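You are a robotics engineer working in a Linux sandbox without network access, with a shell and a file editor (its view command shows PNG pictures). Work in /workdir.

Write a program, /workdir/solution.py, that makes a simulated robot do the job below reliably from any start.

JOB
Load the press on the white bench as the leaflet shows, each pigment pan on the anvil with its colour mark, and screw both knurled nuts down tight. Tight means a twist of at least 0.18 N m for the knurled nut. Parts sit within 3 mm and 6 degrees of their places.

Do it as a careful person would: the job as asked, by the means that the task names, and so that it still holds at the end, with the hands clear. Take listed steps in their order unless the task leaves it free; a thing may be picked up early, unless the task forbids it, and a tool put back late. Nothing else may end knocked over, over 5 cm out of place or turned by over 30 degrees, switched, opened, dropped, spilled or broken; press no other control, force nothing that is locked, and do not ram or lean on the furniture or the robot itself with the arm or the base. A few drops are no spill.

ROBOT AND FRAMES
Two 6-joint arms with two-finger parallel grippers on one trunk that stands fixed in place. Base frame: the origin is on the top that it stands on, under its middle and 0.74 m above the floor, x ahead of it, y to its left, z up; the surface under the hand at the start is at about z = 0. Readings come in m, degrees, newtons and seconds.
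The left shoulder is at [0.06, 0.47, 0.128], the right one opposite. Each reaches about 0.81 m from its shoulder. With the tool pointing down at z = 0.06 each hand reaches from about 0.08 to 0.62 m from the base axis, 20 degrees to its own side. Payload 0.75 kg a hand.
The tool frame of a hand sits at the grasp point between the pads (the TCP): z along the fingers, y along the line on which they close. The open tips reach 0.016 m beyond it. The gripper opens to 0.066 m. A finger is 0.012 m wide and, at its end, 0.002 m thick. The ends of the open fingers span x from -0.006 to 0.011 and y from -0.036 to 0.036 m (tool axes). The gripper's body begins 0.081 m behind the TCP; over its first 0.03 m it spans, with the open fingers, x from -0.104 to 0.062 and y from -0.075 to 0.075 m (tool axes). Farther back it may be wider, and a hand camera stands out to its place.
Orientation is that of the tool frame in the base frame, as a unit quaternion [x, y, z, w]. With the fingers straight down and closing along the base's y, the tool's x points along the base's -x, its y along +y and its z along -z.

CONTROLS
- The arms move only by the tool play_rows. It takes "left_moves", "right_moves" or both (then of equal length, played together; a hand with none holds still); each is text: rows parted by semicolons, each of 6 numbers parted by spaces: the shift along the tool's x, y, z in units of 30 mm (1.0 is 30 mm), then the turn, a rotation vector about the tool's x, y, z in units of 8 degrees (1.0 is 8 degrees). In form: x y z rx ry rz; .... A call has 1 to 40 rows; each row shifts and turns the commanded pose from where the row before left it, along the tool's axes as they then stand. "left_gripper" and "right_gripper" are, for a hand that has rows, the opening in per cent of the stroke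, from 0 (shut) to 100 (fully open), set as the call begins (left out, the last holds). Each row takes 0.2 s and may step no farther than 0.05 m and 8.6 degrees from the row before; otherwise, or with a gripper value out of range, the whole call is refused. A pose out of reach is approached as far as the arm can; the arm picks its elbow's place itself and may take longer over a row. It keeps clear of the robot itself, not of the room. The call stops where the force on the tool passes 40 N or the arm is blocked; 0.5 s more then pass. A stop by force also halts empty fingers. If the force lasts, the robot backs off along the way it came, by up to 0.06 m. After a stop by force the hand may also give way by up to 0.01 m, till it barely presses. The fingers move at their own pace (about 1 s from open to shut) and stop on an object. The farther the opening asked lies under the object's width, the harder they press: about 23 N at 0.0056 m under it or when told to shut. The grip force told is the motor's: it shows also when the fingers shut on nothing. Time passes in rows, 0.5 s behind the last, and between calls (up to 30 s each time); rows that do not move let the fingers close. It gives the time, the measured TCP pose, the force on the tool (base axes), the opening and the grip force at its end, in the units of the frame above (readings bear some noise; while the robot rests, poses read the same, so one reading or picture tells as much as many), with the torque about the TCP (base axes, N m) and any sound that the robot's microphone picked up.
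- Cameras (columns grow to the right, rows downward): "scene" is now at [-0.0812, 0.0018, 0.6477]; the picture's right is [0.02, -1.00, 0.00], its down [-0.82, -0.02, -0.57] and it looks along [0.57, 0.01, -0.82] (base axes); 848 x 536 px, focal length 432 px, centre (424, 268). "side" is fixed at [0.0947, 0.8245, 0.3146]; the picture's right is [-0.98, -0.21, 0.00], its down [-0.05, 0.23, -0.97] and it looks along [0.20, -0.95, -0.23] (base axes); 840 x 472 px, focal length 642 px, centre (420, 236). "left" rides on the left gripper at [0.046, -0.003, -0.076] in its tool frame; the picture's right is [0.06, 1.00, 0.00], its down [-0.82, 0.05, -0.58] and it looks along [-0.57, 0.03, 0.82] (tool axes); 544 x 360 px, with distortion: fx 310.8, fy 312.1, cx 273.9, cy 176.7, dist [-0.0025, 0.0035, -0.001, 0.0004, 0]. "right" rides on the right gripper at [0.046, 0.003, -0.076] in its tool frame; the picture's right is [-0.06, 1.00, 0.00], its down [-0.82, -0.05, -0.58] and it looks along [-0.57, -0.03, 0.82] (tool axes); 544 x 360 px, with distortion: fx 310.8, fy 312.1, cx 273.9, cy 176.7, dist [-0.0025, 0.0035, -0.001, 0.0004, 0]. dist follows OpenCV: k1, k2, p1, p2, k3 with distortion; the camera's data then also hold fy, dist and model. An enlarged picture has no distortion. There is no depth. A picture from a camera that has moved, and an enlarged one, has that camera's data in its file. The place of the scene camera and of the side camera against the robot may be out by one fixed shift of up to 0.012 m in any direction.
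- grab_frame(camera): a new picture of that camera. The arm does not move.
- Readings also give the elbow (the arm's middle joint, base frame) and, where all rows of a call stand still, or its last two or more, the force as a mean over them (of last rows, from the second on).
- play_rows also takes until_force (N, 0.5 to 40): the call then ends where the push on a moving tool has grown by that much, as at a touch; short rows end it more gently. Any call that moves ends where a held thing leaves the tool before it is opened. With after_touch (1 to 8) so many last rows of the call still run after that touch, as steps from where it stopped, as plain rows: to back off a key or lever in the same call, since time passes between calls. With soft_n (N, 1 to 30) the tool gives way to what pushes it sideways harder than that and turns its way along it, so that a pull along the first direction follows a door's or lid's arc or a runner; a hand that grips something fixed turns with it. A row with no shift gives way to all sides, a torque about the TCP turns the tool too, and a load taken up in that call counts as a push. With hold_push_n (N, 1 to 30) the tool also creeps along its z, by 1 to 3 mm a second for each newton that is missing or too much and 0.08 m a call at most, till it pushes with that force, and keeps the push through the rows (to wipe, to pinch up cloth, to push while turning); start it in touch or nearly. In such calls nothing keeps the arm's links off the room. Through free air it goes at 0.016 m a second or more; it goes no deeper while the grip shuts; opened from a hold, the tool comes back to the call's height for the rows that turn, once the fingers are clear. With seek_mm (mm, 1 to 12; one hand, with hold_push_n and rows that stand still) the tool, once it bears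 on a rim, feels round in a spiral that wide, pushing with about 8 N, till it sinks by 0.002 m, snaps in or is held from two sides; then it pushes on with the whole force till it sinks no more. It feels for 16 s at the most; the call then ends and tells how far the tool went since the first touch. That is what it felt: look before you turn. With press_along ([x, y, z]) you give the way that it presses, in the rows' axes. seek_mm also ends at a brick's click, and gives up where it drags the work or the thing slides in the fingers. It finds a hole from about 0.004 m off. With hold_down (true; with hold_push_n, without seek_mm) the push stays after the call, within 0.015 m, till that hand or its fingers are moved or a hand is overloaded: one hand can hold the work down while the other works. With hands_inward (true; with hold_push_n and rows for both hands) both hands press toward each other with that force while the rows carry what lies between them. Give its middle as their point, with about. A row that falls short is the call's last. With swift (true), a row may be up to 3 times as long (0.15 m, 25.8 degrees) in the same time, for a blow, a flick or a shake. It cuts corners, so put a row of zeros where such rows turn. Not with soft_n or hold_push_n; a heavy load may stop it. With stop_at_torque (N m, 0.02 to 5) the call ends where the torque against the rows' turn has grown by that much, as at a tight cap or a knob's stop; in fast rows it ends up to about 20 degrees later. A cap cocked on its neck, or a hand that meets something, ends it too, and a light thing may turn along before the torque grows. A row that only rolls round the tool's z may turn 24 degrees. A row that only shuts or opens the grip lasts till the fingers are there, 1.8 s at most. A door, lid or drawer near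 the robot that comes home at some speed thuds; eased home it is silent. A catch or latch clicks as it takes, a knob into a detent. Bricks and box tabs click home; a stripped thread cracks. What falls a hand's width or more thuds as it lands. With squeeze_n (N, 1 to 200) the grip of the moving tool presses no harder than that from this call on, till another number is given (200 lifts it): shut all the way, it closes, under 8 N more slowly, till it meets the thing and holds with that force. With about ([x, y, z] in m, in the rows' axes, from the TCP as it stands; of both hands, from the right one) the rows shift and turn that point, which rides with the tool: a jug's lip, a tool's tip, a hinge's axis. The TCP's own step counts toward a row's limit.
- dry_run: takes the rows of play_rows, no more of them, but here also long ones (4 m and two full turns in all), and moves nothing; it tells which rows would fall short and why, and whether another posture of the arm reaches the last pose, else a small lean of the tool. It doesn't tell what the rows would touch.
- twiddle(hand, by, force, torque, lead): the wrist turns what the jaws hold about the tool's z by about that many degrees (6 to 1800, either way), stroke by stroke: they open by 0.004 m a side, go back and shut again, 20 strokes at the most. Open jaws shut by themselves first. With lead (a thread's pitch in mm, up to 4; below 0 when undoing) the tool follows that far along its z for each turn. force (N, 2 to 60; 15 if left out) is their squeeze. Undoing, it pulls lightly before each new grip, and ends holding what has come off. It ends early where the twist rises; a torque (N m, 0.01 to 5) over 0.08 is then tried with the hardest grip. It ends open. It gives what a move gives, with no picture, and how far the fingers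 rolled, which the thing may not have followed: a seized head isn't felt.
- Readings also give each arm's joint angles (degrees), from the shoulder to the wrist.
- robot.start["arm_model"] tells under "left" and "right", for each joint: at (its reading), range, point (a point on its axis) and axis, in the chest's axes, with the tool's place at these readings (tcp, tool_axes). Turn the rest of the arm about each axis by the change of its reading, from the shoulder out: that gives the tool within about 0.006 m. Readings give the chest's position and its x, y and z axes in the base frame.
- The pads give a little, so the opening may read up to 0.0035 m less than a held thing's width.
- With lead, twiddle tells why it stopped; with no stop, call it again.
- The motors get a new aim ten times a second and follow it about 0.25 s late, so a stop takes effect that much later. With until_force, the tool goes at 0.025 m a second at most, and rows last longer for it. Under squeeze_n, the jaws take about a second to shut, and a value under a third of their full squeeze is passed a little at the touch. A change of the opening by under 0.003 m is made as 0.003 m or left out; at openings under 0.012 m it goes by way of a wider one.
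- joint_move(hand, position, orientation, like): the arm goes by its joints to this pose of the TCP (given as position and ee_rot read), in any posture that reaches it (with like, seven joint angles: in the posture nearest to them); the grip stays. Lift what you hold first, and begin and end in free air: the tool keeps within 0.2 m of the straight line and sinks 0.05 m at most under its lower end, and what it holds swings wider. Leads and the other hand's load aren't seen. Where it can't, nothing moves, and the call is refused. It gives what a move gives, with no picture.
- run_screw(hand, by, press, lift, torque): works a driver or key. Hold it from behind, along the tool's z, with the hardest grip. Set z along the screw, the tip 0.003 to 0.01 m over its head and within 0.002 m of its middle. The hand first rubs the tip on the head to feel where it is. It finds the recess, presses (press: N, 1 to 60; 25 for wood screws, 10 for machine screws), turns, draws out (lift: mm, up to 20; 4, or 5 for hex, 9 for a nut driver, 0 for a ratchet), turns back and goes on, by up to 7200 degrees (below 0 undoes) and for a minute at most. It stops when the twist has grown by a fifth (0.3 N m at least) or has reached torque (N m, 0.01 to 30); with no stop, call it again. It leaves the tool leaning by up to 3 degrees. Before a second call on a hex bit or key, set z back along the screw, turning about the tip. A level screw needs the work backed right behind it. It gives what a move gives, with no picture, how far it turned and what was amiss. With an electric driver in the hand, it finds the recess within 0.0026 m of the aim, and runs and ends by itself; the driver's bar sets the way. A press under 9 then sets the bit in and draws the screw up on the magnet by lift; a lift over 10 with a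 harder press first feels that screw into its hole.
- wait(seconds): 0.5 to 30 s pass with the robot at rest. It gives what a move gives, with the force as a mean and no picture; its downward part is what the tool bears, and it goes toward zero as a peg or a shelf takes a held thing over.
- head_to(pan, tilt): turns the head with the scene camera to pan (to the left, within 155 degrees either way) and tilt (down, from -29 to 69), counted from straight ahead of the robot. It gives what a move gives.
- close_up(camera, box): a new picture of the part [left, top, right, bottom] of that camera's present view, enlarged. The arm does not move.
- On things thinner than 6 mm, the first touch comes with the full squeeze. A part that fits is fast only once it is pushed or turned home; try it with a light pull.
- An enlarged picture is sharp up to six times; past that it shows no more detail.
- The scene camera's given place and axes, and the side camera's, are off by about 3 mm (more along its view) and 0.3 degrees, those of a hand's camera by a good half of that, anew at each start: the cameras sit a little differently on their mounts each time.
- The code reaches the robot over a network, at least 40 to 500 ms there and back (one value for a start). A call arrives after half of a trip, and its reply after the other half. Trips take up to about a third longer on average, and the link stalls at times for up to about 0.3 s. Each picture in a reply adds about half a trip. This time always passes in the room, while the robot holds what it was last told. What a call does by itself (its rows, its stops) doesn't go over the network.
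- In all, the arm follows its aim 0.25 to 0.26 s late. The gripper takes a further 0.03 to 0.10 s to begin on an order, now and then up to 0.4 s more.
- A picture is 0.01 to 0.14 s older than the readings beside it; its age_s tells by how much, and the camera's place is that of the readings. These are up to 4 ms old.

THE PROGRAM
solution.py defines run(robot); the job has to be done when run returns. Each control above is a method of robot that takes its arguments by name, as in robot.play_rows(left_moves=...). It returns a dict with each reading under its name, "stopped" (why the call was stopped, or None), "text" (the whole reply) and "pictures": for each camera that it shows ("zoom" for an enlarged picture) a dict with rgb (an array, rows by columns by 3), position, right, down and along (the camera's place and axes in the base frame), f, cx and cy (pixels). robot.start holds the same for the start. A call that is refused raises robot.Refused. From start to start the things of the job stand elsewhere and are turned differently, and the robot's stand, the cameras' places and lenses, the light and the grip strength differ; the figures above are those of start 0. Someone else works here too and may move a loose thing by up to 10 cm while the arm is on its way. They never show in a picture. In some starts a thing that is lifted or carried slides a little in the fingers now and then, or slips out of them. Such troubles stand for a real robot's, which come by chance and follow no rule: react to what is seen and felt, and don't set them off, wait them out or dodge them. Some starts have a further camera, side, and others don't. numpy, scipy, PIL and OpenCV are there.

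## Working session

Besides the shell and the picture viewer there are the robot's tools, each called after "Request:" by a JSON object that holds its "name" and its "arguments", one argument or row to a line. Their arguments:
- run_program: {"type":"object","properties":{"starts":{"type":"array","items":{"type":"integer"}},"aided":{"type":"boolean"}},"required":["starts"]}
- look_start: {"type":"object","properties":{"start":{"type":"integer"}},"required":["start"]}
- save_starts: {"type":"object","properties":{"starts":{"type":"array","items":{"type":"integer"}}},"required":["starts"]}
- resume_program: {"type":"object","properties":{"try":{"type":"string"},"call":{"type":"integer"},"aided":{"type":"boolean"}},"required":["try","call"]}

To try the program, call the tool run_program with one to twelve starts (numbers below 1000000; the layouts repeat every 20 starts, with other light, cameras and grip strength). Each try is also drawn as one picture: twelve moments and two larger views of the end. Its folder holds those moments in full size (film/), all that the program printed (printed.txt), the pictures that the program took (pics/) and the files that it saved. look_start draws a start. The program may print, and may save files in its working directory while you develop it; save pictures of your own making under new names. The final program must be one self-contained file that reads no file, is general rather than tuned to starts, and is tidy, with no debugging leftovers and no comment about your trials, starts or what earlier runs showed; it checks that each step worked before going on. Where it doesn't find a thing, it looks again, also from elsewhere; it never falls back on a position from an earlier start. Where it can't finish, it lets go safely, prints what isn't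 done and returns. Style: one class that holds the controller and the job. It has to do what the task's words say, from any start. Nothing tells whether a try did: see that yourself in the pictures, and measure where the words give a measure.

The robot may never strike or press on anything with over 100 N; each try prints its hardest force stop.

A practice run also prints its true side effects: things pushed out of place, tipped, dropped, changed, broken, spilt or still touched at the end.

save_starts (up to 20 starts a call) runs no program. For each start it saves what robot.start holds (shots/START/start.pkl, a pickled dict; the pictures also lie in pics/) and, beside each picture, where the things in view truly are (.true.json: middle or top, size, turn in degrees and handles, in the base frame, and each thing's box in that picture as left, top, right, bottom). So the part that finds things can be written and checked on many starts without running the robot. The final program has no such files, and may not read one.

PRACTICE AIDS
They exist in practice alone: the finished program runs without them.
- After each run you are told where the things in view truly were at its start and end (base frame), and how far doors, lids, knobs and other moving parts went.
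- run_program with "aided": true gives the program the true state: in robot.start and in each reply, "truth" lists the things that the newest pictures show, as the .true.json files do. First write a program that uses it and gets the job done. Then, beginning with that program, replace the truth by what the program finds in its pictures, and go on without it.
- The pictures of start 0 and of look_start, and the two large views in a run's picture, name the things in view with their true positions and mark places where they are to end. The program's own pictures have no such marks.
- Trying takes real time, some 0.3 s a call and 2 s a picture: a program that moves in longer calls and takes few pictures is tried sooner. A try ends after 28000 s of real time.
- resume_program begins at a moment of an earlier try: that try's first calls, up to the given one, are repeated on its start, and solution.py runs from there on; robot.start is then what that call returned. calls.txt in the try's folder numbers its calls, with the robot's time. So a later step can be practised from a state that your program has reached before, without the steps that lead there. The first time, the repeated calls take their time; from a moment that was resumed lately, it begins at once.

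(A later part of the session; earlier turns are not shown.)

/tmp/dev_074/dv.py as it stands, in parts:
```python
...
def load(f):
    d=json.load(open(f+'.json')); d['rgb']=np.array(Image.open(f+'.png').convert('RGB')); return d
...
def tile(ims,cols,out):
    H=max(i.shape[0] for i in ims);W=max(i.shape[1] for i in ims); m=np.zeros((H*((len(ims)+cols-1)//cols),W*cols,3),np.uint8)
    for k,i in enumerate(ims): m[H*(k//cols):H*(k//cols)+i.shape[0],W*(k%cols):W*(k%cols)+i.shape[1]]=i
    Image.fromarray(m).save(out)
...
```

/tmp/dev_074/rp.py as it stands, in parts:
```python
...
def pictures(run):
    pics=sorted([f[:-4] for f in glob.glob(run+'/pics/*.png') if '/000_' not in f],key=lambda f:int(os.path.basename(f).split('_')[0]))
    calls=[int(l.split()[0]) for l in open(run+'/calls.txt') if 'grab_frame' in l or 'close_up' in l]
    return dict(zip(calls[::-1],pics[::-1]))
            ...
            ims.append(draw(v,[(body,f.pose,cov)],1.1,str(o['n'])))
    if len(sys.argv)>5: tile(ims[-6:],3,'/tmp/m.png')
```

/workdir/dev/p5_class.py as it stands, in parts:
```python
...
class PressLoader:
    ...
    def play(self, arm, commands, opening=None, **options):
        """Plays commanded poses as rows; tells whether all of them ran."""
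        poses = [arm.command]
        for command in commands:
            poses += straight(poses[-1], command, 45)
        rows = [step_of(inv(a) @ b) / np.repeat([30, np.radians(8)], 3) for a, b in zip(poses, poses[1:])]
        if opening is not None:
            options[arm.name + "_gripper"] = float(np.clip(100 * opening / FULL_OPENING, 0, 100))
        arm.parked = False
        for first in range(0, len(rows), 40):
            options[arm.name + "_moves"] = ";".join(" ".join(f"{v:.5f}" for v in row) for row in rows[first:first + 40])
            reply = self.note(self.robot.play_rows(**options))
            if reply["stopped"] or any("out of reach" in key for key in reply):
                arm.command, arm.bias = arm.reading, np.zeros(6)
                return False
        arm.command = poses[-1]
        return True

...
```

Request:
{"name": "run_program", "arguments": {
  "starts": [116,117,118,119,120,121,122,123,124,125]
}}

```text
start 116: the program ran to its end; ended at 1818 s after 861 calls; force stops 0; side effects: none; picture: runs/076_start116/film.png
truly, at the start (base frame, m): three pan press middle [0.353, -0.076, 0.046], turned -7.0 degrees; pan of loose green pigment middle [0.261, 0.138, 0.015], turned -91.0 degrees; die collar middle [0.344, 0.281, 0.015], turned -91.0 degrees; pressing tile middle [0.424, 0.279, 0.014], turned -91.0 degrees; brass plunger middle [0.254, -0.261, 0.021], turned -84.0 degrees; pan of loose purple pigment middle [0.264, 0.282, 0.015], turned -91.0 degrees; die collar middle [0.343, 0.209, 0.015], turned -91.0 degrees; pressing tile middle [0.423, 0.207, 0.014], turned -91.0 degrees; brass plunger middle [0.261, -0.321, 0.021], turned -84.0 degrees; pan of loose orange pigment middle [0.263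, 0.21, 0.015], turned -91.0 degrees; die collar middle [0.341, 0.137, 0.015], turned -91.0 degrees; pressing tile middle [0.421, 0.135, 0.014], turned -91.0 degrees; brass plunger middle [0.267, -0.38, 0.021], turned -84.0 degrees; guide plate middle [0.401, -0.375, 0.022], turned 94.0 degrees; pressure bar middle [0.445, -0.301, 0.018], turned -84.0 degrees; knurled nut middle [0.309, -0.275, 0.012], turned -84.0 degrees
truly, at the end (base frame, m): three pan press middle [0.354, -0.075, 0.046], turned -7.0 degrees; pan of loose green pigment middle [0.305, -0.07, 0.024], turned -42.0 degrees; die collar middle [0.402, -0.082, 0.025], turned 111.0 degrees; pressing tile middle [0.401, -0.082, 0.029], turned 164.0 degrees; brass plunger middle [0.306, -0.07, 0.049], turned -107.0 degrees; pan of loose purple pigment middle [0.354, -0.075, 0.024], turned -99.0 degrees; die collar middle [0.355, -0.075, 0.025], turned -69.0 degrees; pressing tile middle [0.354, -0.074, 0.029], turned -129.0 degrees; brass plunger middle [0.354, -0.076, 0.049], turned -136.0 degrees; pan of loose orange pigment middle [0.402, -0.082, 0.024], turned 172.0 degrees; die collar middle [0.306, -0.071, 0.025], turned -53.0 degrees; pressing tile middle [0.306, -0.07, 0.029], turned -52.0 degrees; brass plunger middle [0.402, -0.081, 0.049], turned -122.0 degrees; guide plate middle [0.354, -0.075, 0.057], turned -6.0 degrees; pressure bar middle [0.353, -0.076, 0.071], turned 173.0 degrees; knurled nut middle [0.268, -0.065, 0.083], turned -100.0 degrees
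The press is loaded and both nuts are tight.

start 117: the program ran to its end; ended at 1803 s after 854 calls; force stops 0; side effects: none; picture: runs/076_start117/film.png
truly, at the start (base frame, m): three pan press middle [0.382, 0.028, 0.046], turned 25.0 degrees; pan of loose green pigment middle [0.262, 0.22, 0.015], turned -80.0 degrees; die collar middle [0.316, 0.376, 0.015], turned -80.0 degrees; pressing tile middle [0.395, 0.389, 0.014], turned -80.0 degrees; brass plunger middle [0.262, -0.195, 0.021], turned -92.0 degrees; pan of loose purple pigment middle [0.237, 0.362, 0.015], turned -80.0 degrees; die collar middle [0.328, 0.305, 0.015], turned -80.0 degrees; pressing tile middle [0.407, 0.318, 0.014], turned -80.0 degrees; brass plunger middle [0.26, -0.255, 0.021], turned -92.0 degrees; pan of loose orange pigment middle [0.249, 0.291, 0.015], turned -80.0 degrees; die collar middle [0.341, 0.234, 0.015], turned -80.0 degrees; pressing tile middle [0.419, 0.247, 0.014], turned -80.0 degrees; brass plunger middle [0.258, -0.315, 0.021], turned -92.0 degrees; guide plate middle [0.377, -0.259, 0.022], turned -92.0 degrees; pressure bar middle [0.445, -0.262, 0.018], turned -92.0 degrees; knurled nut middle [0.314, -0.217, 0.012], turned -92.0 degrees
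truly, at the end (base frame, m): three pan press middle [0.382, 0.029, 0.046], turned 26.0 degrees; pan of loose green pigment middle [0.338, 0.009, 0.024], turned 164.0 degrees; die collar middle [0.425, 0.05, 0.025], turned -78.0 degrees; pressing tile middle [0.425, 0.049, 0.029], turned -71.0 degrees; brass plunger middle [0.339, 0.008, 0.049], turned -127.0 degrees; pan of loose purple pigment middle [0.382, 0.029, 0.024], turned -70.0 degrees; die collar middle [0.382, 0.03, 0.025], turned -23.0 degrees; pressing tile middle [0.382, 0.029, 0.029], turned -113.0 degrees; brass plunger middle [0.383, 0.03, 0.049], turned -96.0 degrees; pan of loose orange pigment middle [0.425, 0.05, 0.024], turned -40.0 degrees; die collar middle [0.339, 0.008, 0.025], turned -175.0 degrees; pressing tile middle [0.339, 0.009, 0.029], turned -23.0 degrees; brass plunger middle [0.426, 0.05, 0.049], turned -66.0 degrees; guide plate middle [0.383, 0.03, 0.057], turned -154.0 degrees; pressure bar middle [0.382, 0.028, 0.071], turned -154.0 degrees; knurled nut middle [0.304, -0.008, 0.083], turned -91.0 degrees
The press is loaded and both nuts are tight.

start 118: the program ran to its end; ended at 1849 s after 771 calls; force stops 0; side effects: none; picture: runs/076_start118/film.png
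truly, at the start (base frame, m): three pan press middle [0.266, -0.073, 0.046], turned -163.0 degrees; pan of loose green pigment middle [0.215, 0.18, 0.015], turned -91.0 degrees; die collar middle [0.297, 0.323, 0.015], turned -91.0 degrees; pressing tile middle [0.377, 0.321, 0.014], turned -91.0 degrees; brass plunger middle [0.212, -0.24, 0.021], turned -90.0 degrees; pan of loose purple pigment middle [0.217, 0.324, 0.015], turned -91.0 degrees; die collar middle [0.296, 0.251, 0.015], turned -91.0 degrees; pressing tile middle [0.376, 0.249, 0.014], turned -91.0 degrees; brass plunger middle [0.212, -0.3, 0.021], turned -90.0 degrees; pan of loose orange pigment middle [0.216, 0.252, 0.015], turned -91.0 degrees; die collar middle [0.295, 0.179, 0.015], turned -91.0 degrees; pressing tile middle [0.375, 0.177, 0.014], turned -91.0 degrees; brass plunger middle [0.212, -0.36, 0.021], turned -90.0 degrees; guide plate middle [0.329, -0.3, 0.022], turned -90.0 degrees; pressure bar middle [0.397, -0.3, 0.018], turned -90.0 degrees; knurled nut middle [0.265, -0.26, 0.012], turned -90.0 degrees
truly, at the end (base frame, m): three pan press middle [0.266, -0.073, 0.046], turned -163.0 degrees; pan of loose green pigment middle [0.312, -0.058, 0.024], turned -60.0 degrees; die collar middle [0.221, -0.087, 0.025], turned 165.0 degrees; pressing tile middle [0.221, -0.088, 0.029], turned 167.0 degrees; brass plunger middle [0.312, -0.059, 0.049], turned -133.0 degrees; pan of loose purple pigment middle [0.266, -0.073, 0.024], turned -119.0 degrees; die collar middle [0.266, -0.073, 0.025], turned -45.0 degrees; pressing tile middle [0.267, -0.073, 0.029], turned -113.0 degrees; brass plunger middle [0.266, -0.074, 0.049], turned -118.0 degrees; pan of loose orange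 pigment middle [0.221, -0.087, 0.024], turned -160.0 degrees; die collar middle [0.312, -0.059, 0.025], turned -59.0 degrees; pressing tile middle [0.313, -0.058, 0.029], turned -72.0 degrees; brass plunger middle [0.221, -0.087, 0.049], turned -103.0 degrees; guide plate middle [0.267, -0.073, 0.057], turned -163.0 degrees; pressure bar middle [0.265, -0.073, 0.071], turned -163.0 degrees; knurled nut middle [0.348, -0.048, 0.083], turned -99.0 degrees
The press is loaded and both nuts are tight.

start 119: the program ran to its end; ended at 1641 s after 777 calls; force stops 0; side effects: none; picture: runs/076_start119/film.png
truly, at the start (base frame, m): three pan press middle [0.326, 0.014, 0.046], turned 151.0 degrees; pan of loose green pigment middle [0.261, 0.211, 0.015], turned -94.0 degrees; die collar middle [0.351, 0.349, 0.015], turned -94.0 degrees; pressing tile middle [0.431, 0.343, 0.014], turned -94.0 degrees; brass plunger middle [0.262, -0.24, 0.021], turned -90.0 degrees; pan of loose purple pigment middle [0.272, 0.355, 0.015], turned -94.0 degrees; die collar middle [0.346, 0.277, 0.015], turned -94.0 degrees; pressing tile middle [0.426, 0.272, 0.014], turned -94.0 degrees; brass plunger middle [0.262, -0.3, 0.021], turned -90.0 degrees; pan of loose orange pigment middle [0.267, 0.283, 0.015], turned -94.0 degrees; die collar middle [0.341, 0.206, 0.015], turned -94.0 degrees; pressing tile middle [0.421, 0.2, 0.014], turned -94.0 degrees; brass plunger middle [0.262, -0.36, 0.021], turned -90.0 degrees; guide plate middle [0.392, -0.191, 0.022], turned -86.0 degrees; pressure bar middle [0.447, -0.3, 0.018], turned -90.0 degrees; knurled nut middle [0.315, -0.26, 0.012], turned -90.0 degrees
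truly, at the end (base frame, m): three pan press middle [0.326, 0.013, 0.046], turned 151.0 degrees; pan of loose green pigment middle [0.368, -0.01, 0.024], turned -80.0 degrees; die collar middle [0.285, 0.038, 0.025], turned -93.0 degrees; pressing tile middle [0.284, 0.037, 0.029], turned -109.0 degrees; brass plunger middle [0.369, -0.009, 0.049], turned -120.0 degrees; pan of loose purple pigment middle [0.326, 0.013, 0.024], turned -79.0 degrees; die collar middle [0.327, 0.013, 0.025], turned -64.0 degrees; pressing tile middle [0.326, 0.014, 0.029], turned -107.0 degrees; brass plunger middle [0.327, 0.013, 0.049], turned -90.0 degrees; pan of loose orange pigment middle [0.284, 0.037, 0.024], turned -79.0 degrees; die collar middle [0.368, -0.01, 0.025], turned -63.0 degrees; pressing tile middle [0.368, -0.011, 0.029], turned -93.0 degrees; brass plunger middle [0.285, 0.037, 0.049], turned 0.0 degrees; guide plate middle [0.326, 0.014, 0.057], turned -29.0 degrees; pressure bar middle [0.326, 0.014, 0.071], turned 151.0 degrees; knurled nut middle [0.401, -0.029, 0.083], turned -99.0 degrees
The press is loaded and both nuts are tight.

start 120: the program ran to its end; ended at 2157 s after 874 calls; force stops 0; side effects: none; picture: runs/076_start120/film.png
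truly, at the start (base frame, m): three pan press middle [0.297, -0.035, 0.046], turned 151.0 degrees; pan of loose green pigment middle [0.248, 0.177, 0.015], turned -97.0 degrees; die collar middle [0.345, 0.31, 0.015], turned -97.0 degrees; pressing tile middle [0.424, 0.3, 0.014], turned -97.0 degrees; brass plunger middle [0.27, -0.265, 0.021], turned -89.0 degrees; pan of loose purple pigment middle [0.265, 0.32, 0.015], turned -97.0 degrees; die collar middle [0.336, 0.238, 0.015], turned -97.0 degrees; pressing tile middle [0.415, 0.229, 0.014], turned -97.0 degrees; brass plunger middle [0.272, -0.325, 0.021], turned -89.0 degrees; pan of loose orange pigment middle [0.257, 0.248, 0.015], turned -97.0 degrees; die collar middle [0.327, 0.167, 0.015], turned -97.0 degrees; pressing tile middle [0.407, 0.157, 0.014], turned -97.0 degrees; brass plunger middle [0.273, -0.385, 0.021], turned -89.0 degrees; guide plate middle [0.389, -0.322, 0.022], turned -89.0 degrees; pressure bar middle [0.457, -0.321, 0.018], turned -89.0 degrees; knurled nut middle [0.324, -0.284, 0.012], turned -89.0 degrees
truly, at the end (base frame, m): three pan press middle [0.297, -0.034, 0.046], turned 151.0 degrees; pan of loose green pigment middle [0.339, -0.058, 0.024], turned -94.0 degrees; die collar middle [0.256, -0.01, 0.025], turned -97.0 degrees; pressing tile middle [0.256, -0.01, 0.029], turned -95.0 degrees; brass plunger middle [0.339, -0.058, 0.049], turned -133.0 degrees; pan of loose purple pigment middle [0.298, -0.035, 0.024], turned -112.0 degrees; die collar middle [0.298, -0.034, 0.025], turned -82.0 degrees; pressing tile middle [0.297, -0.035, 0.029], turned -111.0 degrees; brass plunger middle [0.297, -0.034, 0.049], turned -88.0 degrees; pan of loose orange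 pigment middle [0.256, -0.01, 0.024], turned -84.0 degrees; die collar middle [0.339, -0.058, 0.025], turned -81.0 degrees; pressing tile middle [0.34, -0.059, 0.029], turned -107.0 degrees; brass plunger middle [0.255, -0.011, 0.049], turned -7.0 degrees; guide plate middle [0.297, -0.034, 0.057], turned -29.0 degrees; pressure bar middle [0.297, -0.035, 0.071], turned -29.0 degrees; knurled nut middle [0.372, -0.076, 0.083], turned -113.0 degrees
The press is loaded and both nuts are tight.

start 121: the program ran to its end; ended at 1932 s after 805 calls; force stops 0; side effects: none; picture: runs/076_start121/film.png
truly, at the start (base frame, m): three pan press middle [0.287, -0.091, 0.046], turned -18.0 degrees; pan of loose green pigment middle [0.208, 0.081, 0.015], turned -82.0 degrees; die collar middle [0.269, 0.234, 0.015], turned -82.0 degrees; pressing tile middle [0.348, 0.244, 0.014], turned -82.0 degrees; brass plunger middle [0.208, -0.362, 0.021], turned -85.0 degrees; pan of loose purple pigment middle [0.19, 0.223, 0.015], turned -82.0 degrees; die collar middle [0.278, 0.162, 0.015], turned -82.0 degrees; pressing tile middle [0.358, 0.173, 0.014], turned -82.0 degrees; brass plunger middle [0.213, -0.421, 0.021], turned -85.0 degrees; pan of loose orange pigment middle [0.199, 0.152, 0.015], turned -82.0 degrees; die collar middle [0.288, 0.091, 0.015], turned -82.0 degrees; pressing tile middle [0.367, 0.102, 0.014], turned -82.0 degrees; brass plunger middle [0.218, -0.481, 0.021], turned -85.0 degrees; guide plate middle [0.33, -0.411, 0.022], turned -85.0 degrees; pressure bar middle [0.397, -0.405, 0.018], turned -85.0 degrees; knurled nut middle [0.262, -0.377, 0.012], turned -85.0 degrees
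truly, at the end (base frame, m): three pan press middle [0.287, -0.091, 0.046], turned -18.0 degrees; pan of loose green pigment middle [0.241, -0.075, 0.024], turned 4.0 degrees; die collar middle [0.333, -0.106, 0.025], turned 136.0 degrees; pressing tile middle [0.332, -0.106, 0.029], turned -114.0 degrees; brass plunger middle [0.243, -0.076, 0.049], turned -119.0 degrees; pan of loose purple pigment middle [0.287, -0.091, 0.024], turned -71.0 degrees; die collar middle [0.287, -0.091, 0.025], turned -70.0 degrees; pressing tile middle [0.287, -0.092, 0.029], turned -110.0 degrees; brass plunger middle [0.288, -0.091, 0.049], turned -88.0 degrees; pan of loose orange pigment middle [0.332, -0.106, 0.024], turned -162.0 degrees; die collar middle [0.242, -0.076, 0.025], turned -56.0 degrees; pressing tile middle [0.242, -0.075, 0.029], turned -41.0 degrees; brass plunger middle [0.334, -0.106, 0.049], turned -118.0 degrees; guide plate middle [0.288, -0.091, 0.057], turned 162.0 degrees; pressure bar middle [0.287, -0.091, 0.071], turned 162.0 degrees; knurled nut middle [0.205, -0.065, 0.083], turned -84.0 degrees
The press is loaded and both nuts are tight.

start 122: the program ran to its end; ended at 1993 s after 901 calls; force stops 0; side effects: none; picture: runs/076_start122/film.png
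truly, at the start (base frame, m): three pan press middle [0.31, 0.037, 0.046], turned -107.0 degrees; pan of loose green pigment middle [0.222, 0.251, 0.015], turned -90.0 degrees; die collar middle [0.303, 0.395, 0.015], turned -90.0 degrees; pressing tile middle [0.383, 0.395, 0.014], turned -90.0 degrees; brass plunger middle [0.215, -0.234, 0.021], turned -90.0 degrees; pan of loose purple pigment middle [0.223, 0.395, 0.015], turned -90.0 degrees; die collar middle [0.302, 0.323, 0.015], turned -90.0 degrees; pressing tile middle [0.382, 0.323, 0.014], turned -90.0 degrees; brass plunger middle [0.215, -0.294, 0.021], turned -90.0 degrees; pan of loose orange pigment middle [0.222, 0.323, 0.015], turned -90.0 degrees; die collar middle [0.302, 0.251, 0.015], turned -90.0 degrees; pressing tile middle [0.382, 0.251, 0.014], turned -90.0 degrees; brass plunger middle [0.215, -0.354, 0.021], turned -90.0 degrees; guide plate middle [0.332, -0.294, 0.022], turned -90.0 degrees; pressure bar middle [0.4, -0.294, 0.018], turned -90.0 degrees; knurled nut middle [0.268, -0.254, 0.012], turned -90.0 degrees
truly, at the end (base frame, m): three pan press middle [0.31, 0.036, 0.046], turned -107.0 degrees; pan of loose green pigment middle [0.325, 0.082, 0.024], turned -153.0 degrees; die collar middle [0.296, -0.009, 0.025], turned 178.0 degrees; pressing tile middle [0.295, -0.009, 0.029], turned 175.0 degrees; brass plunger middle [0.324, 0.082, 0.049], turned -64.0 degrees; pan of loose purple pigment middle [0.31, 0.036, 0.024], turned -152.0 degrees; die collar middle [0.31, 0.036, 0.025], turned -138.0 degrees; pressing tile middle [0.31, 0.035, 0.029], turned -141.0 degrees; brass plunger middle [0.311, 0.037, 0.049], turned -112.0 degrees; pan of loose orange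 pigment middle [0.296, -0.009, 0.024], turned -166.0 degrees; die collar middle [0.325, 0.082, 0.025], turned -135.0 degrees; pressing tile middle [0.325, 0.082, 0.029], turned -152.0 degrees; brass plunger middle [0.297, -0.009, 0.049], turned -48.0 degrees; guide plate middle [0.311, 0.037, 0.057], turned -107.0 degrees; pressure bar middle [0.31, 0.036, 0.071], turned -107.0 degrees; knurled nut middle [0.336, 0.119, 0.083], turned -27.0 degrees
The press is loaded and both nuts are tight.

start 123: the program ran to its end; ended at 2048 s after 885 calls; force stops 0; side effects: none; picture: runs/076_start123/film.png
truly, at the start (base frame, m): three pan press middle [0.279, 0.058, 0.046], turned -147.0 degrees; pan of loose green pigment middle [0.212, 0.257, 0.015], turned -97.0 degrees; die collar middle [0.308, 0.391, 0.015], turned -97.0 degrees; pressing tile middle [0.387, 0.382, 0.014], turned -97.0 degrees; brass plunger middle [0.221, -0.198, 0.021], turned -93.0 degrees; pan of loose purple pigment middle [0.228, 0.4, 0.015], turned -97.0 degrees; die collar middle [0.3, 0.32, 0.015], turned -97.0 degrees; pressing tile middle [0.379, 0.31, 0.014], turned -97.0 degrees; brass plunger middle [0.218, -0.258, 0.021], turned -93.0 degrees; pan of loose orange pigment middle [0.22, 0.329, 0.015], turned -97.0 degrees; die collar middle [0.291, 0.248, 0.015], turned -97.0 degrees; pressing tile middle [0.371, 0.239, 0.014], turned -97.0 degrees; brass plunger middle [0.215, -0.318, 0.021], turned -93.0 degrees; guide plate middle [0.335, -0.264, 0.022], turned -93.0 degrees; pressure bar middle [0.402, -0.268, 0.018], turned -93.0 degrees; knurled nut middle [0.273, -0.221, 0.012], turned -93.0 degrees
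truly, at the end (base frame, m): three pan press middle [0.28, 0.058, 0.046], turned -147.0 degrees; pan of loose green pigment middle [0.32, 0.085, 0.024], turned -18.0 degrees; die collar middle [0.24, 0.032, 0.025], turned 130.0 degrees; pressing tile middle [0.24, 0.032, 0.029], turned 133.0 degrees; brass plunger middle [0.321, 0.084, 0.049], turned -134.0 degrees; pan of loose purple pigment middle [0.28, 0.058, 0.024], turned 162.0 degrees; die collar middle [0.28, 0.058, 0.025], turned 176.0 degrees; pressing tile middle [0.281, 0.059, 0.029], turned -119.0 degrees; brass plunger middle [0.281, 0.059, 0.049], turned -91.0 degrees; pan of loose orange pigment middle [0.24, 0.032, 0.024], turned 160.0 degrees; die collar middle [0.32, 0.084, 0.025], turned 13.0 degrees; pressing tile middle [0.319, 0.084, 0.029], turned -12.0 degrees; brass plunger middle [0.241, 0.032, 0.049], turned -171.0 degrees; guide plate middle [0.28, 0.058, 0.057], turned -147.0 degrees; pressure bar middle [0.28, 0.057, 0.071], turned -147.0 degrees; knurled nut middle [0.352, 0.104, 0.083], turned -42.0 degrees
The press is loaded and both nuts are tight.

start 124: the program ran to its end; ended at 1857 s after 793 calls; force stops 0; side effects: none; picture: runs/076_start124/film.png
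truly, at the start (base frame, m): three pan press middle [0.22, -0.041, 0.046], turned 144.0 degrees; pan of loose green pigment middle [0.269, 0.169, 0.015], turned -92.0 degrees; die collar middle [0.354, 0.31, 0.015], turned -92.0 degrees; pressing tile middle [0.434, 0.308, 0.014], turned -92.0 degrees; brass plunger middle [0.262, -0.247, 0.021], turned -92.0 degrees; pan of loose purple pigment middle [0.274, 0.313, 0.015], turned -92.0 degrees; die collar middle [0.351, 0.238, 0.015], turned -92.0 degrees; pressing tile middle [0.431, 0.236, 0.014], turned -92.0 degrees; brass plunger middle [0.259, -0.307, 0.021], turned -92.0 degrees; pan of loose orange pigment middle [0.271, 0.241, 0.015], turned -92.0 degrees; die collar middle [0.349, 0.166, 0.015], turned -92.0 degrees; pressing tile middle [0.429, 0.164, 0.014], turned -92.0 degrees; brass plunger middle [0.257, -0.367, 0.021], turned -92.0 degrees; guide plate middle [0.376, -0.312, 0.022], turned -92.0 degrees; pressure bar middle [0.444, -0.315, 0.018], turned -92.0 degrees; knurled nut middle [0.314, -0.269, 0.012], turned -92.0 degrees
truly, at the end (base frame, m): three pan press middle [0.22, -0.04, 0.046], turned 144.0 degrees; pan of loose green pigment middle [0.258, -0.068, 0.024], turned -81.0 degrees; die collar middle [0.182, -0.011, 0.025], turned -22.0 degrees; pressing tile middle [0.182, -0.011, 0.029], turned -98.0 degrees; brass plunger middle [0.259, -0.069, 0.049], turned -9.0 degrees; pan of loose purple pigment middle [0.22, -0.04, 0.024], turned -98.0 degrees; die collar middle [0.22, -0.04, 0.025], turned -68.0 degrees; pressing tile middle [0.221, -0.041, 0.029], turned -112.0 degrees; brass plunger middle [0.221, -0.039, 0.049], turned -39.0 degrees; pan of loose orange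 pigment middle [0.182, -0.012, 0.024], turned -83.0 degrees; die collar middle [0.259, -0.068, 0.025], turned -82.0 degrees; pressing tile middle [0.258, -0.067, 0.029], turned -110.0 degrees; brass plunger middle [0.182, -0.01, 0.049], turned 37.0 degrees; guide plate middle [0.221, -0.039, 0.057], turned -36.0 degrees; pressure bar middle [0.221, -0.04, 0.071], turned -36.0 degrees; knurled nut middle [0.29, -0.091, 0.083], turned -108.0 degrees
The press is loaded and both nuts are tight.

start 125: the program ran to its end; ended at 1779 s after 774 calls; force stops 0; side effects: none; picture: runs/076_start125/film.png
truly, at the start (base frame, m): three pan press middle [0.22, 0.0, 0.046], turned -17.0 degrees; pan of loose green pigment middle [0.266, 0.186, 0.015], turned -88.0 degrees; die collar middle [0.342, 0.332, 0.015], turned -88.0 degrees; pressing tile middle [0.422, 0.335, 0.014], turned -88.0 degrees; brass plunger middle [0.262, -0.19, 0.021], turned -90.0 degrees; pan of loose purple pigment middle [0.262, 0.33, 0.015], turned -88.0 degrees; die collar middle [0.344, 0.26, 0.015], turned -88.0 degrees; pressing tile middle [0.424, 0.263, 0.014], turned -88.0 degrees; brass plunger middle [0.262, -0.25, 0.021], turned -90.0 degrees; pan of loose orange pigment middle [0.264, 0.258, 0.015], turned -88.0 degrees; die collar middle [0.346, 0.188, 0.015], turned -88.0 degrees; pressing tile middle [0.426, 0.191, 0.014], turned -88.0 degrees; brass plunger middle [0.262, -0.31, 0.021], turned -90.0 degrees; guide plate middle [0.379, -0.25, 0.022], turned -90.0 degrees; pressure bar middle [0.447, -0.25, 0.018], turned -90.0 degrees; knurled nut middle [0.315, -0.21, 0.012], turned -90.0 degrees
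truly, at the end (base frame, m): three pan press middle [0.221, 0.001, 0.046], turned -17.0 degrees; pan of loose green pigment middle [0.174, 0.015, 0.024], turned -61.0 degrees; die collar middle [0.266, -0.014, 0.025], turned -75.0 degrees; pressing tile middle [0.266, -0.015, 0.029], turned -91.0 degrees; brass plunger middle [0.175, 0.015, 0.049], turned 12.0 degrees; pan of loose purple pigment middle [0.221, 0.001, 0.024], turned -75.0 degrees; die collar middle [0.221, 0.001, 0.025], turned -45.0 degrees; pressing tile middle [0.22, 0.002, 0.029], turned -97.0 degrees; pan of loose orange pigment middle [0.266, -0.014, 0.024], turned -76.0 degrees; die collar middle [0.175, 0.016, 0.025], turned -46.0 degrees; pressing tile middle [0.176, 0.016, 0.029], turned -61.0 degrees; guide plate middle [0.221, 0.0, 0.057], turned 163.0 degrees; pressure bar middle [0.219, 0.0, 0.071], turned 163.0 degrees; knurled nut middle [0.138, 0.026, 0.083], turned -88.0 degrees; knurled nut middle [0.303, -0.025, 0.083], turned -71.0 degrees; left press part tray middle [0.349, 0.261, 0.007], turned -88.0 degrees
The press is loaded and both nuts are tight.
```

```bash
cd /workdir; cmp solution.py /tmp/final_076.py && cmp solution.py runs/076_start125/solution.py && echo "solution.py is the file that was run"; for d in runs/076_start*; do echo "$d surveys(head_to calls): $(grep head_to $d/calls.txt | cut -d' ' -f1 | tr '\n' ' ')"; done; ls runs/076_start125/film
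```

```text
solution.py is the file that was run
runs/076_start116 surveys(head_to calls): 17 
runs/076_start117 surveys(head_to calls): 17 
runs/076_start118 surveys(head_to calls): 17 
runs/076_start119 surveys(head_to calls): 17 
runs/076_start120 surveys(head_to calls): 17 359 
runs/076_start121 surveys(head_to calls): 17 
runs/076_start122 surveys(head_to calls): 17 
runs/076_start123 surveys(head_to calls): 17 292 377 
runs/076_start124 surveys(head_to calls): 17 168 
runs/076_start125 surveys(head_to calls): 17 
00_0s.png
01_73s.png
02_110s.png
03_182s.png
04_292s.png
05_412s.png
06_635s.png
07_827s.png
08_1023s.png
09_1273s.png
10_1503s.png
11_1779s.png
```

View /workdir/runs/076_start125/film.png

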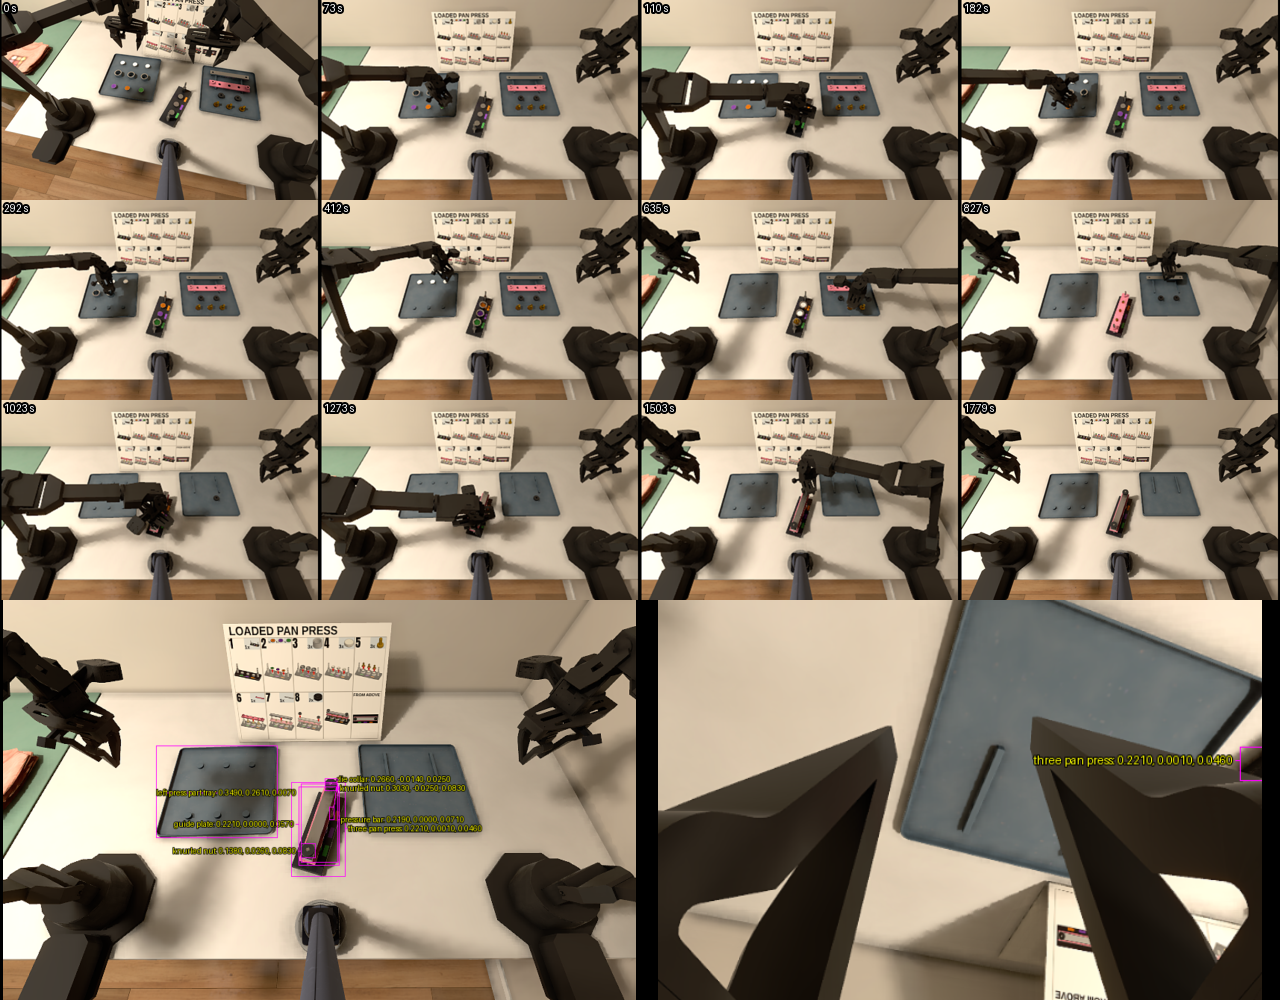

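```bash
cd /workdir/dev; for x in "120 359" "123 292" "123 377" "124 168"; do set -- $x; echo "== $x: $(sed -n "$(($2-14)),$(($2+12))p" ../runs/076_start$1/calls.txt | tr '\n' ';' | sed 's/ s / /g; s/play_rows/P/g')"; done; python3 - <<'EOF'
from rp import *
ims=[]
def add(run,k,label):
    P=pictures('../runs/076_start'+run); im=load(P[k])['rgb']; im=cv2.resize(np.clip((im/255.)**.75*255,0,255).astype(np.uint8),(480,320)); cv2.putText(im,'%s:%d %s'%(run,k,label),(5,20),0,.6,(255,255,0),2); ims.append(im)
for run,k in (('120',359),('123',292),('123',377),('124',168)):
    P=pictures('../runs/076_start'+run); b=[c for c in sorted(P) if c<k]
    add(run,b[-1],'before'); add(run,k+2,'left'); add(run,k+3,'mid'); add(run,k+4,'right')
calls={int(l.split()[0]):float(l.split()[1]) for l in open('../runs/076_start125/calls.txt')}
P=pictures('../runs/076_start125'); ks=[c for c in sorted(P) if 715<calls[c]<820]
print([(c,calls[c]) for c in ks])
for c in ks[1::max(1,len(ks)//4)][:4]: add('125',c,'')
tile(ims,4,'/tmp/m.png')
EOF
```

```text
== 120 359: 345 823.8 P;346 825.3 P;347 827.0 P;348 829.2 P;349 829.5 grab_frame;350 830.9 close_up;351 836.5 P;352 836.9 grab_frame;353 841.7 P;354 842.1 close_up;355 842.9 grab_frame;356 843.8 close_up;357 846.3 P;358 850.8 P;359 852.3 head_to;360 852.7 grab_frame;361 853.4 close_up;362 854.1 close_up;363 854.8 close_up;364 868.7 P;365 869.1 grab_frame;366 870.8 close_up;367 871.6 close_up;368 876.5 P;369 876.9 grab_frame;370 881.8 P;371 884.5 P;
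== 123 292: 278 608.9 P;279 610.4 P;280 612.4 P;281 612.6 grab_frame;282 613.8 close_up;283 622.8 P;284 627.9 P;285 628.2 grab_frame;286 633.5 P;287 633.8 close_up;288 634.3 grab_frame;289 635.0 close_up;290 637.3 P;291 642.7 P;292 643.9 head_to;293 644.2 grab_frame;294 644.7 close_up;295 645.0 close_up;296 645.4 close_up;297 658.9 P;298 659.1 grab_frame;299 660.7 close_up;300 661.2 close_up;301 666.0 P;302 666.3 grab_frame;303 671.4 P;304 671.7 close_up;
== 123 377: 363 794.6 grab_frame;364 795.8 close_up;365 801.0 P;366 801.2 grab_frame;367 805.8 P;368 808.4 P;369 808.6 close_up;370 811.4 P;371 813.1 P;372 815.4 P;373 817.8 P;374 819.6 P;375 821.5 P;376 824.9 P;377 826.2 head_to;378 826.4 grab_frame;379 826.8 close_up;380 827.2 close_up;381 827.6 close_up;382 842.1 P;383 842.4 grab_frame;384 844.0 close_up;385 844.6 close_up;386 848.1 P;387 848.4 grab_frame;388 852.9 P;389 853.1 close_up;
== 124 168: 154 341.9 P;155 343.5 P;156 345.5 P;157 345.8 grab_frame;158 347.2 close_up;159 353.1 P;160 353.4 grab_frame;161 359.4 P;162 362.0 P;163 362.3 close_up;164 362.8 grab_frame;165 363.6 close_up;166 365.9 P;167 370.6 P;168 371.9 head_to;169 372.2 grab_frame;170 372.7 close_up;171 373.2 close_up;172 373.7 close_up;173 387.0 P;174 387.3 grab_frame;175 390.5 close_up;176 391.1 close_up;177 396.1 P;178 396.4 grab_frame;179 402.4 P;180 402.6 close_up;
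[(347, 724.5), (348, 725.3), (350, 731.9), (353, 739.0), (358, 752.1), (359, 752.5), (361, 757.9), (363, 762.7), (367, 772.2), (375, 786.6), (392, 809.8), (393, 810.7), (395, 817.2)]
```

View /tmp/m.png

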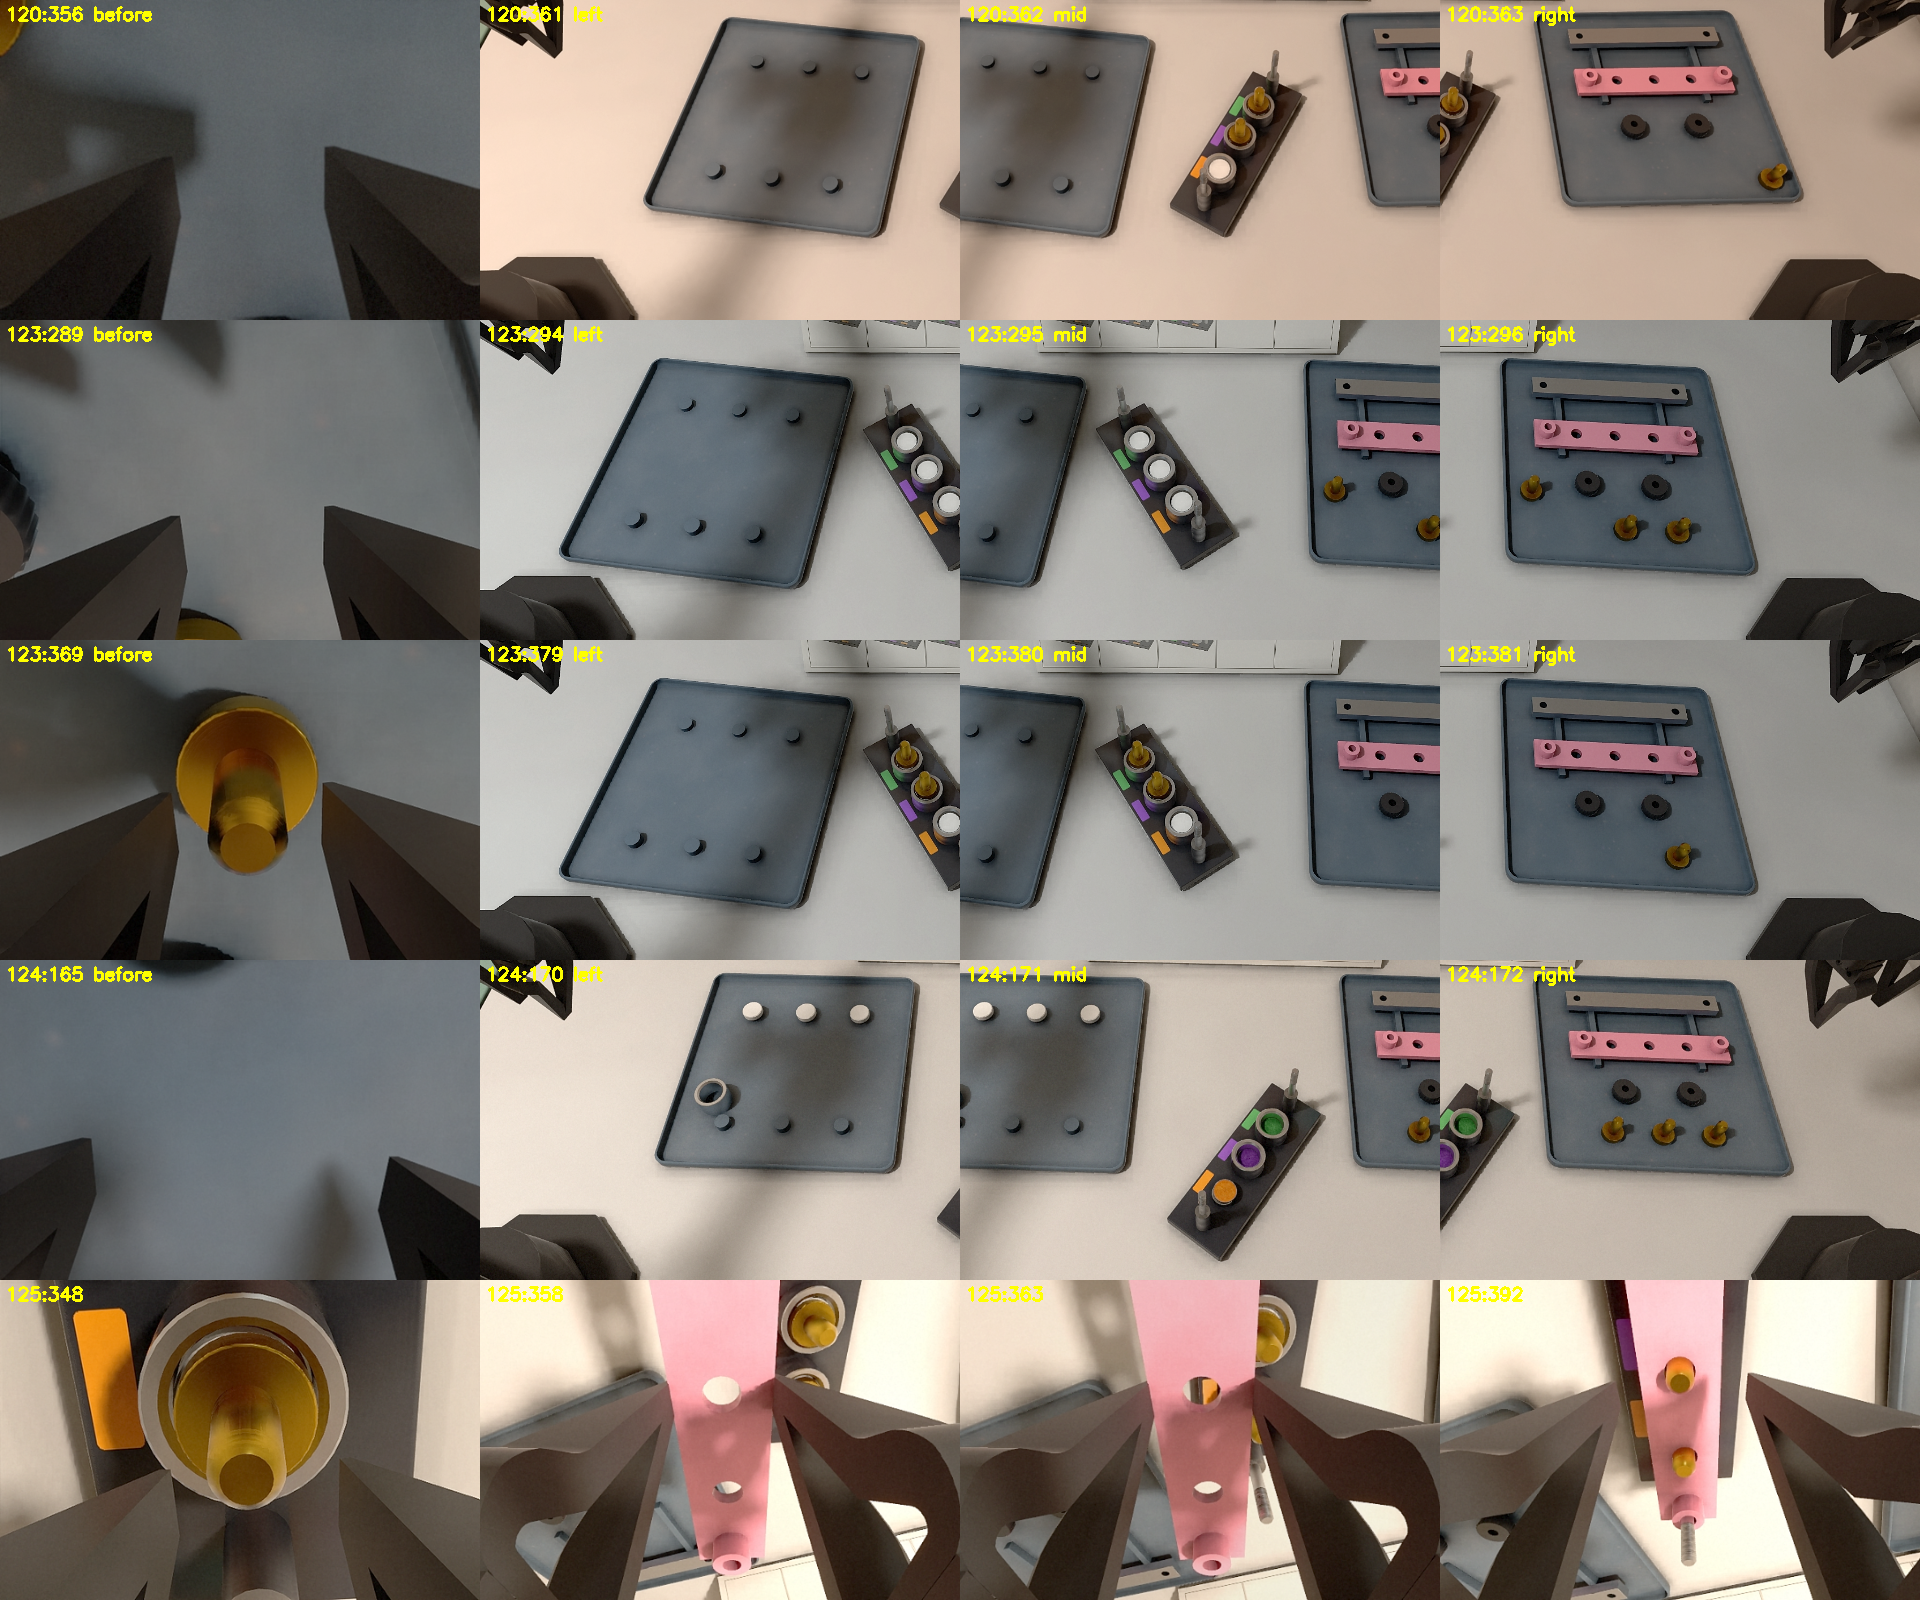

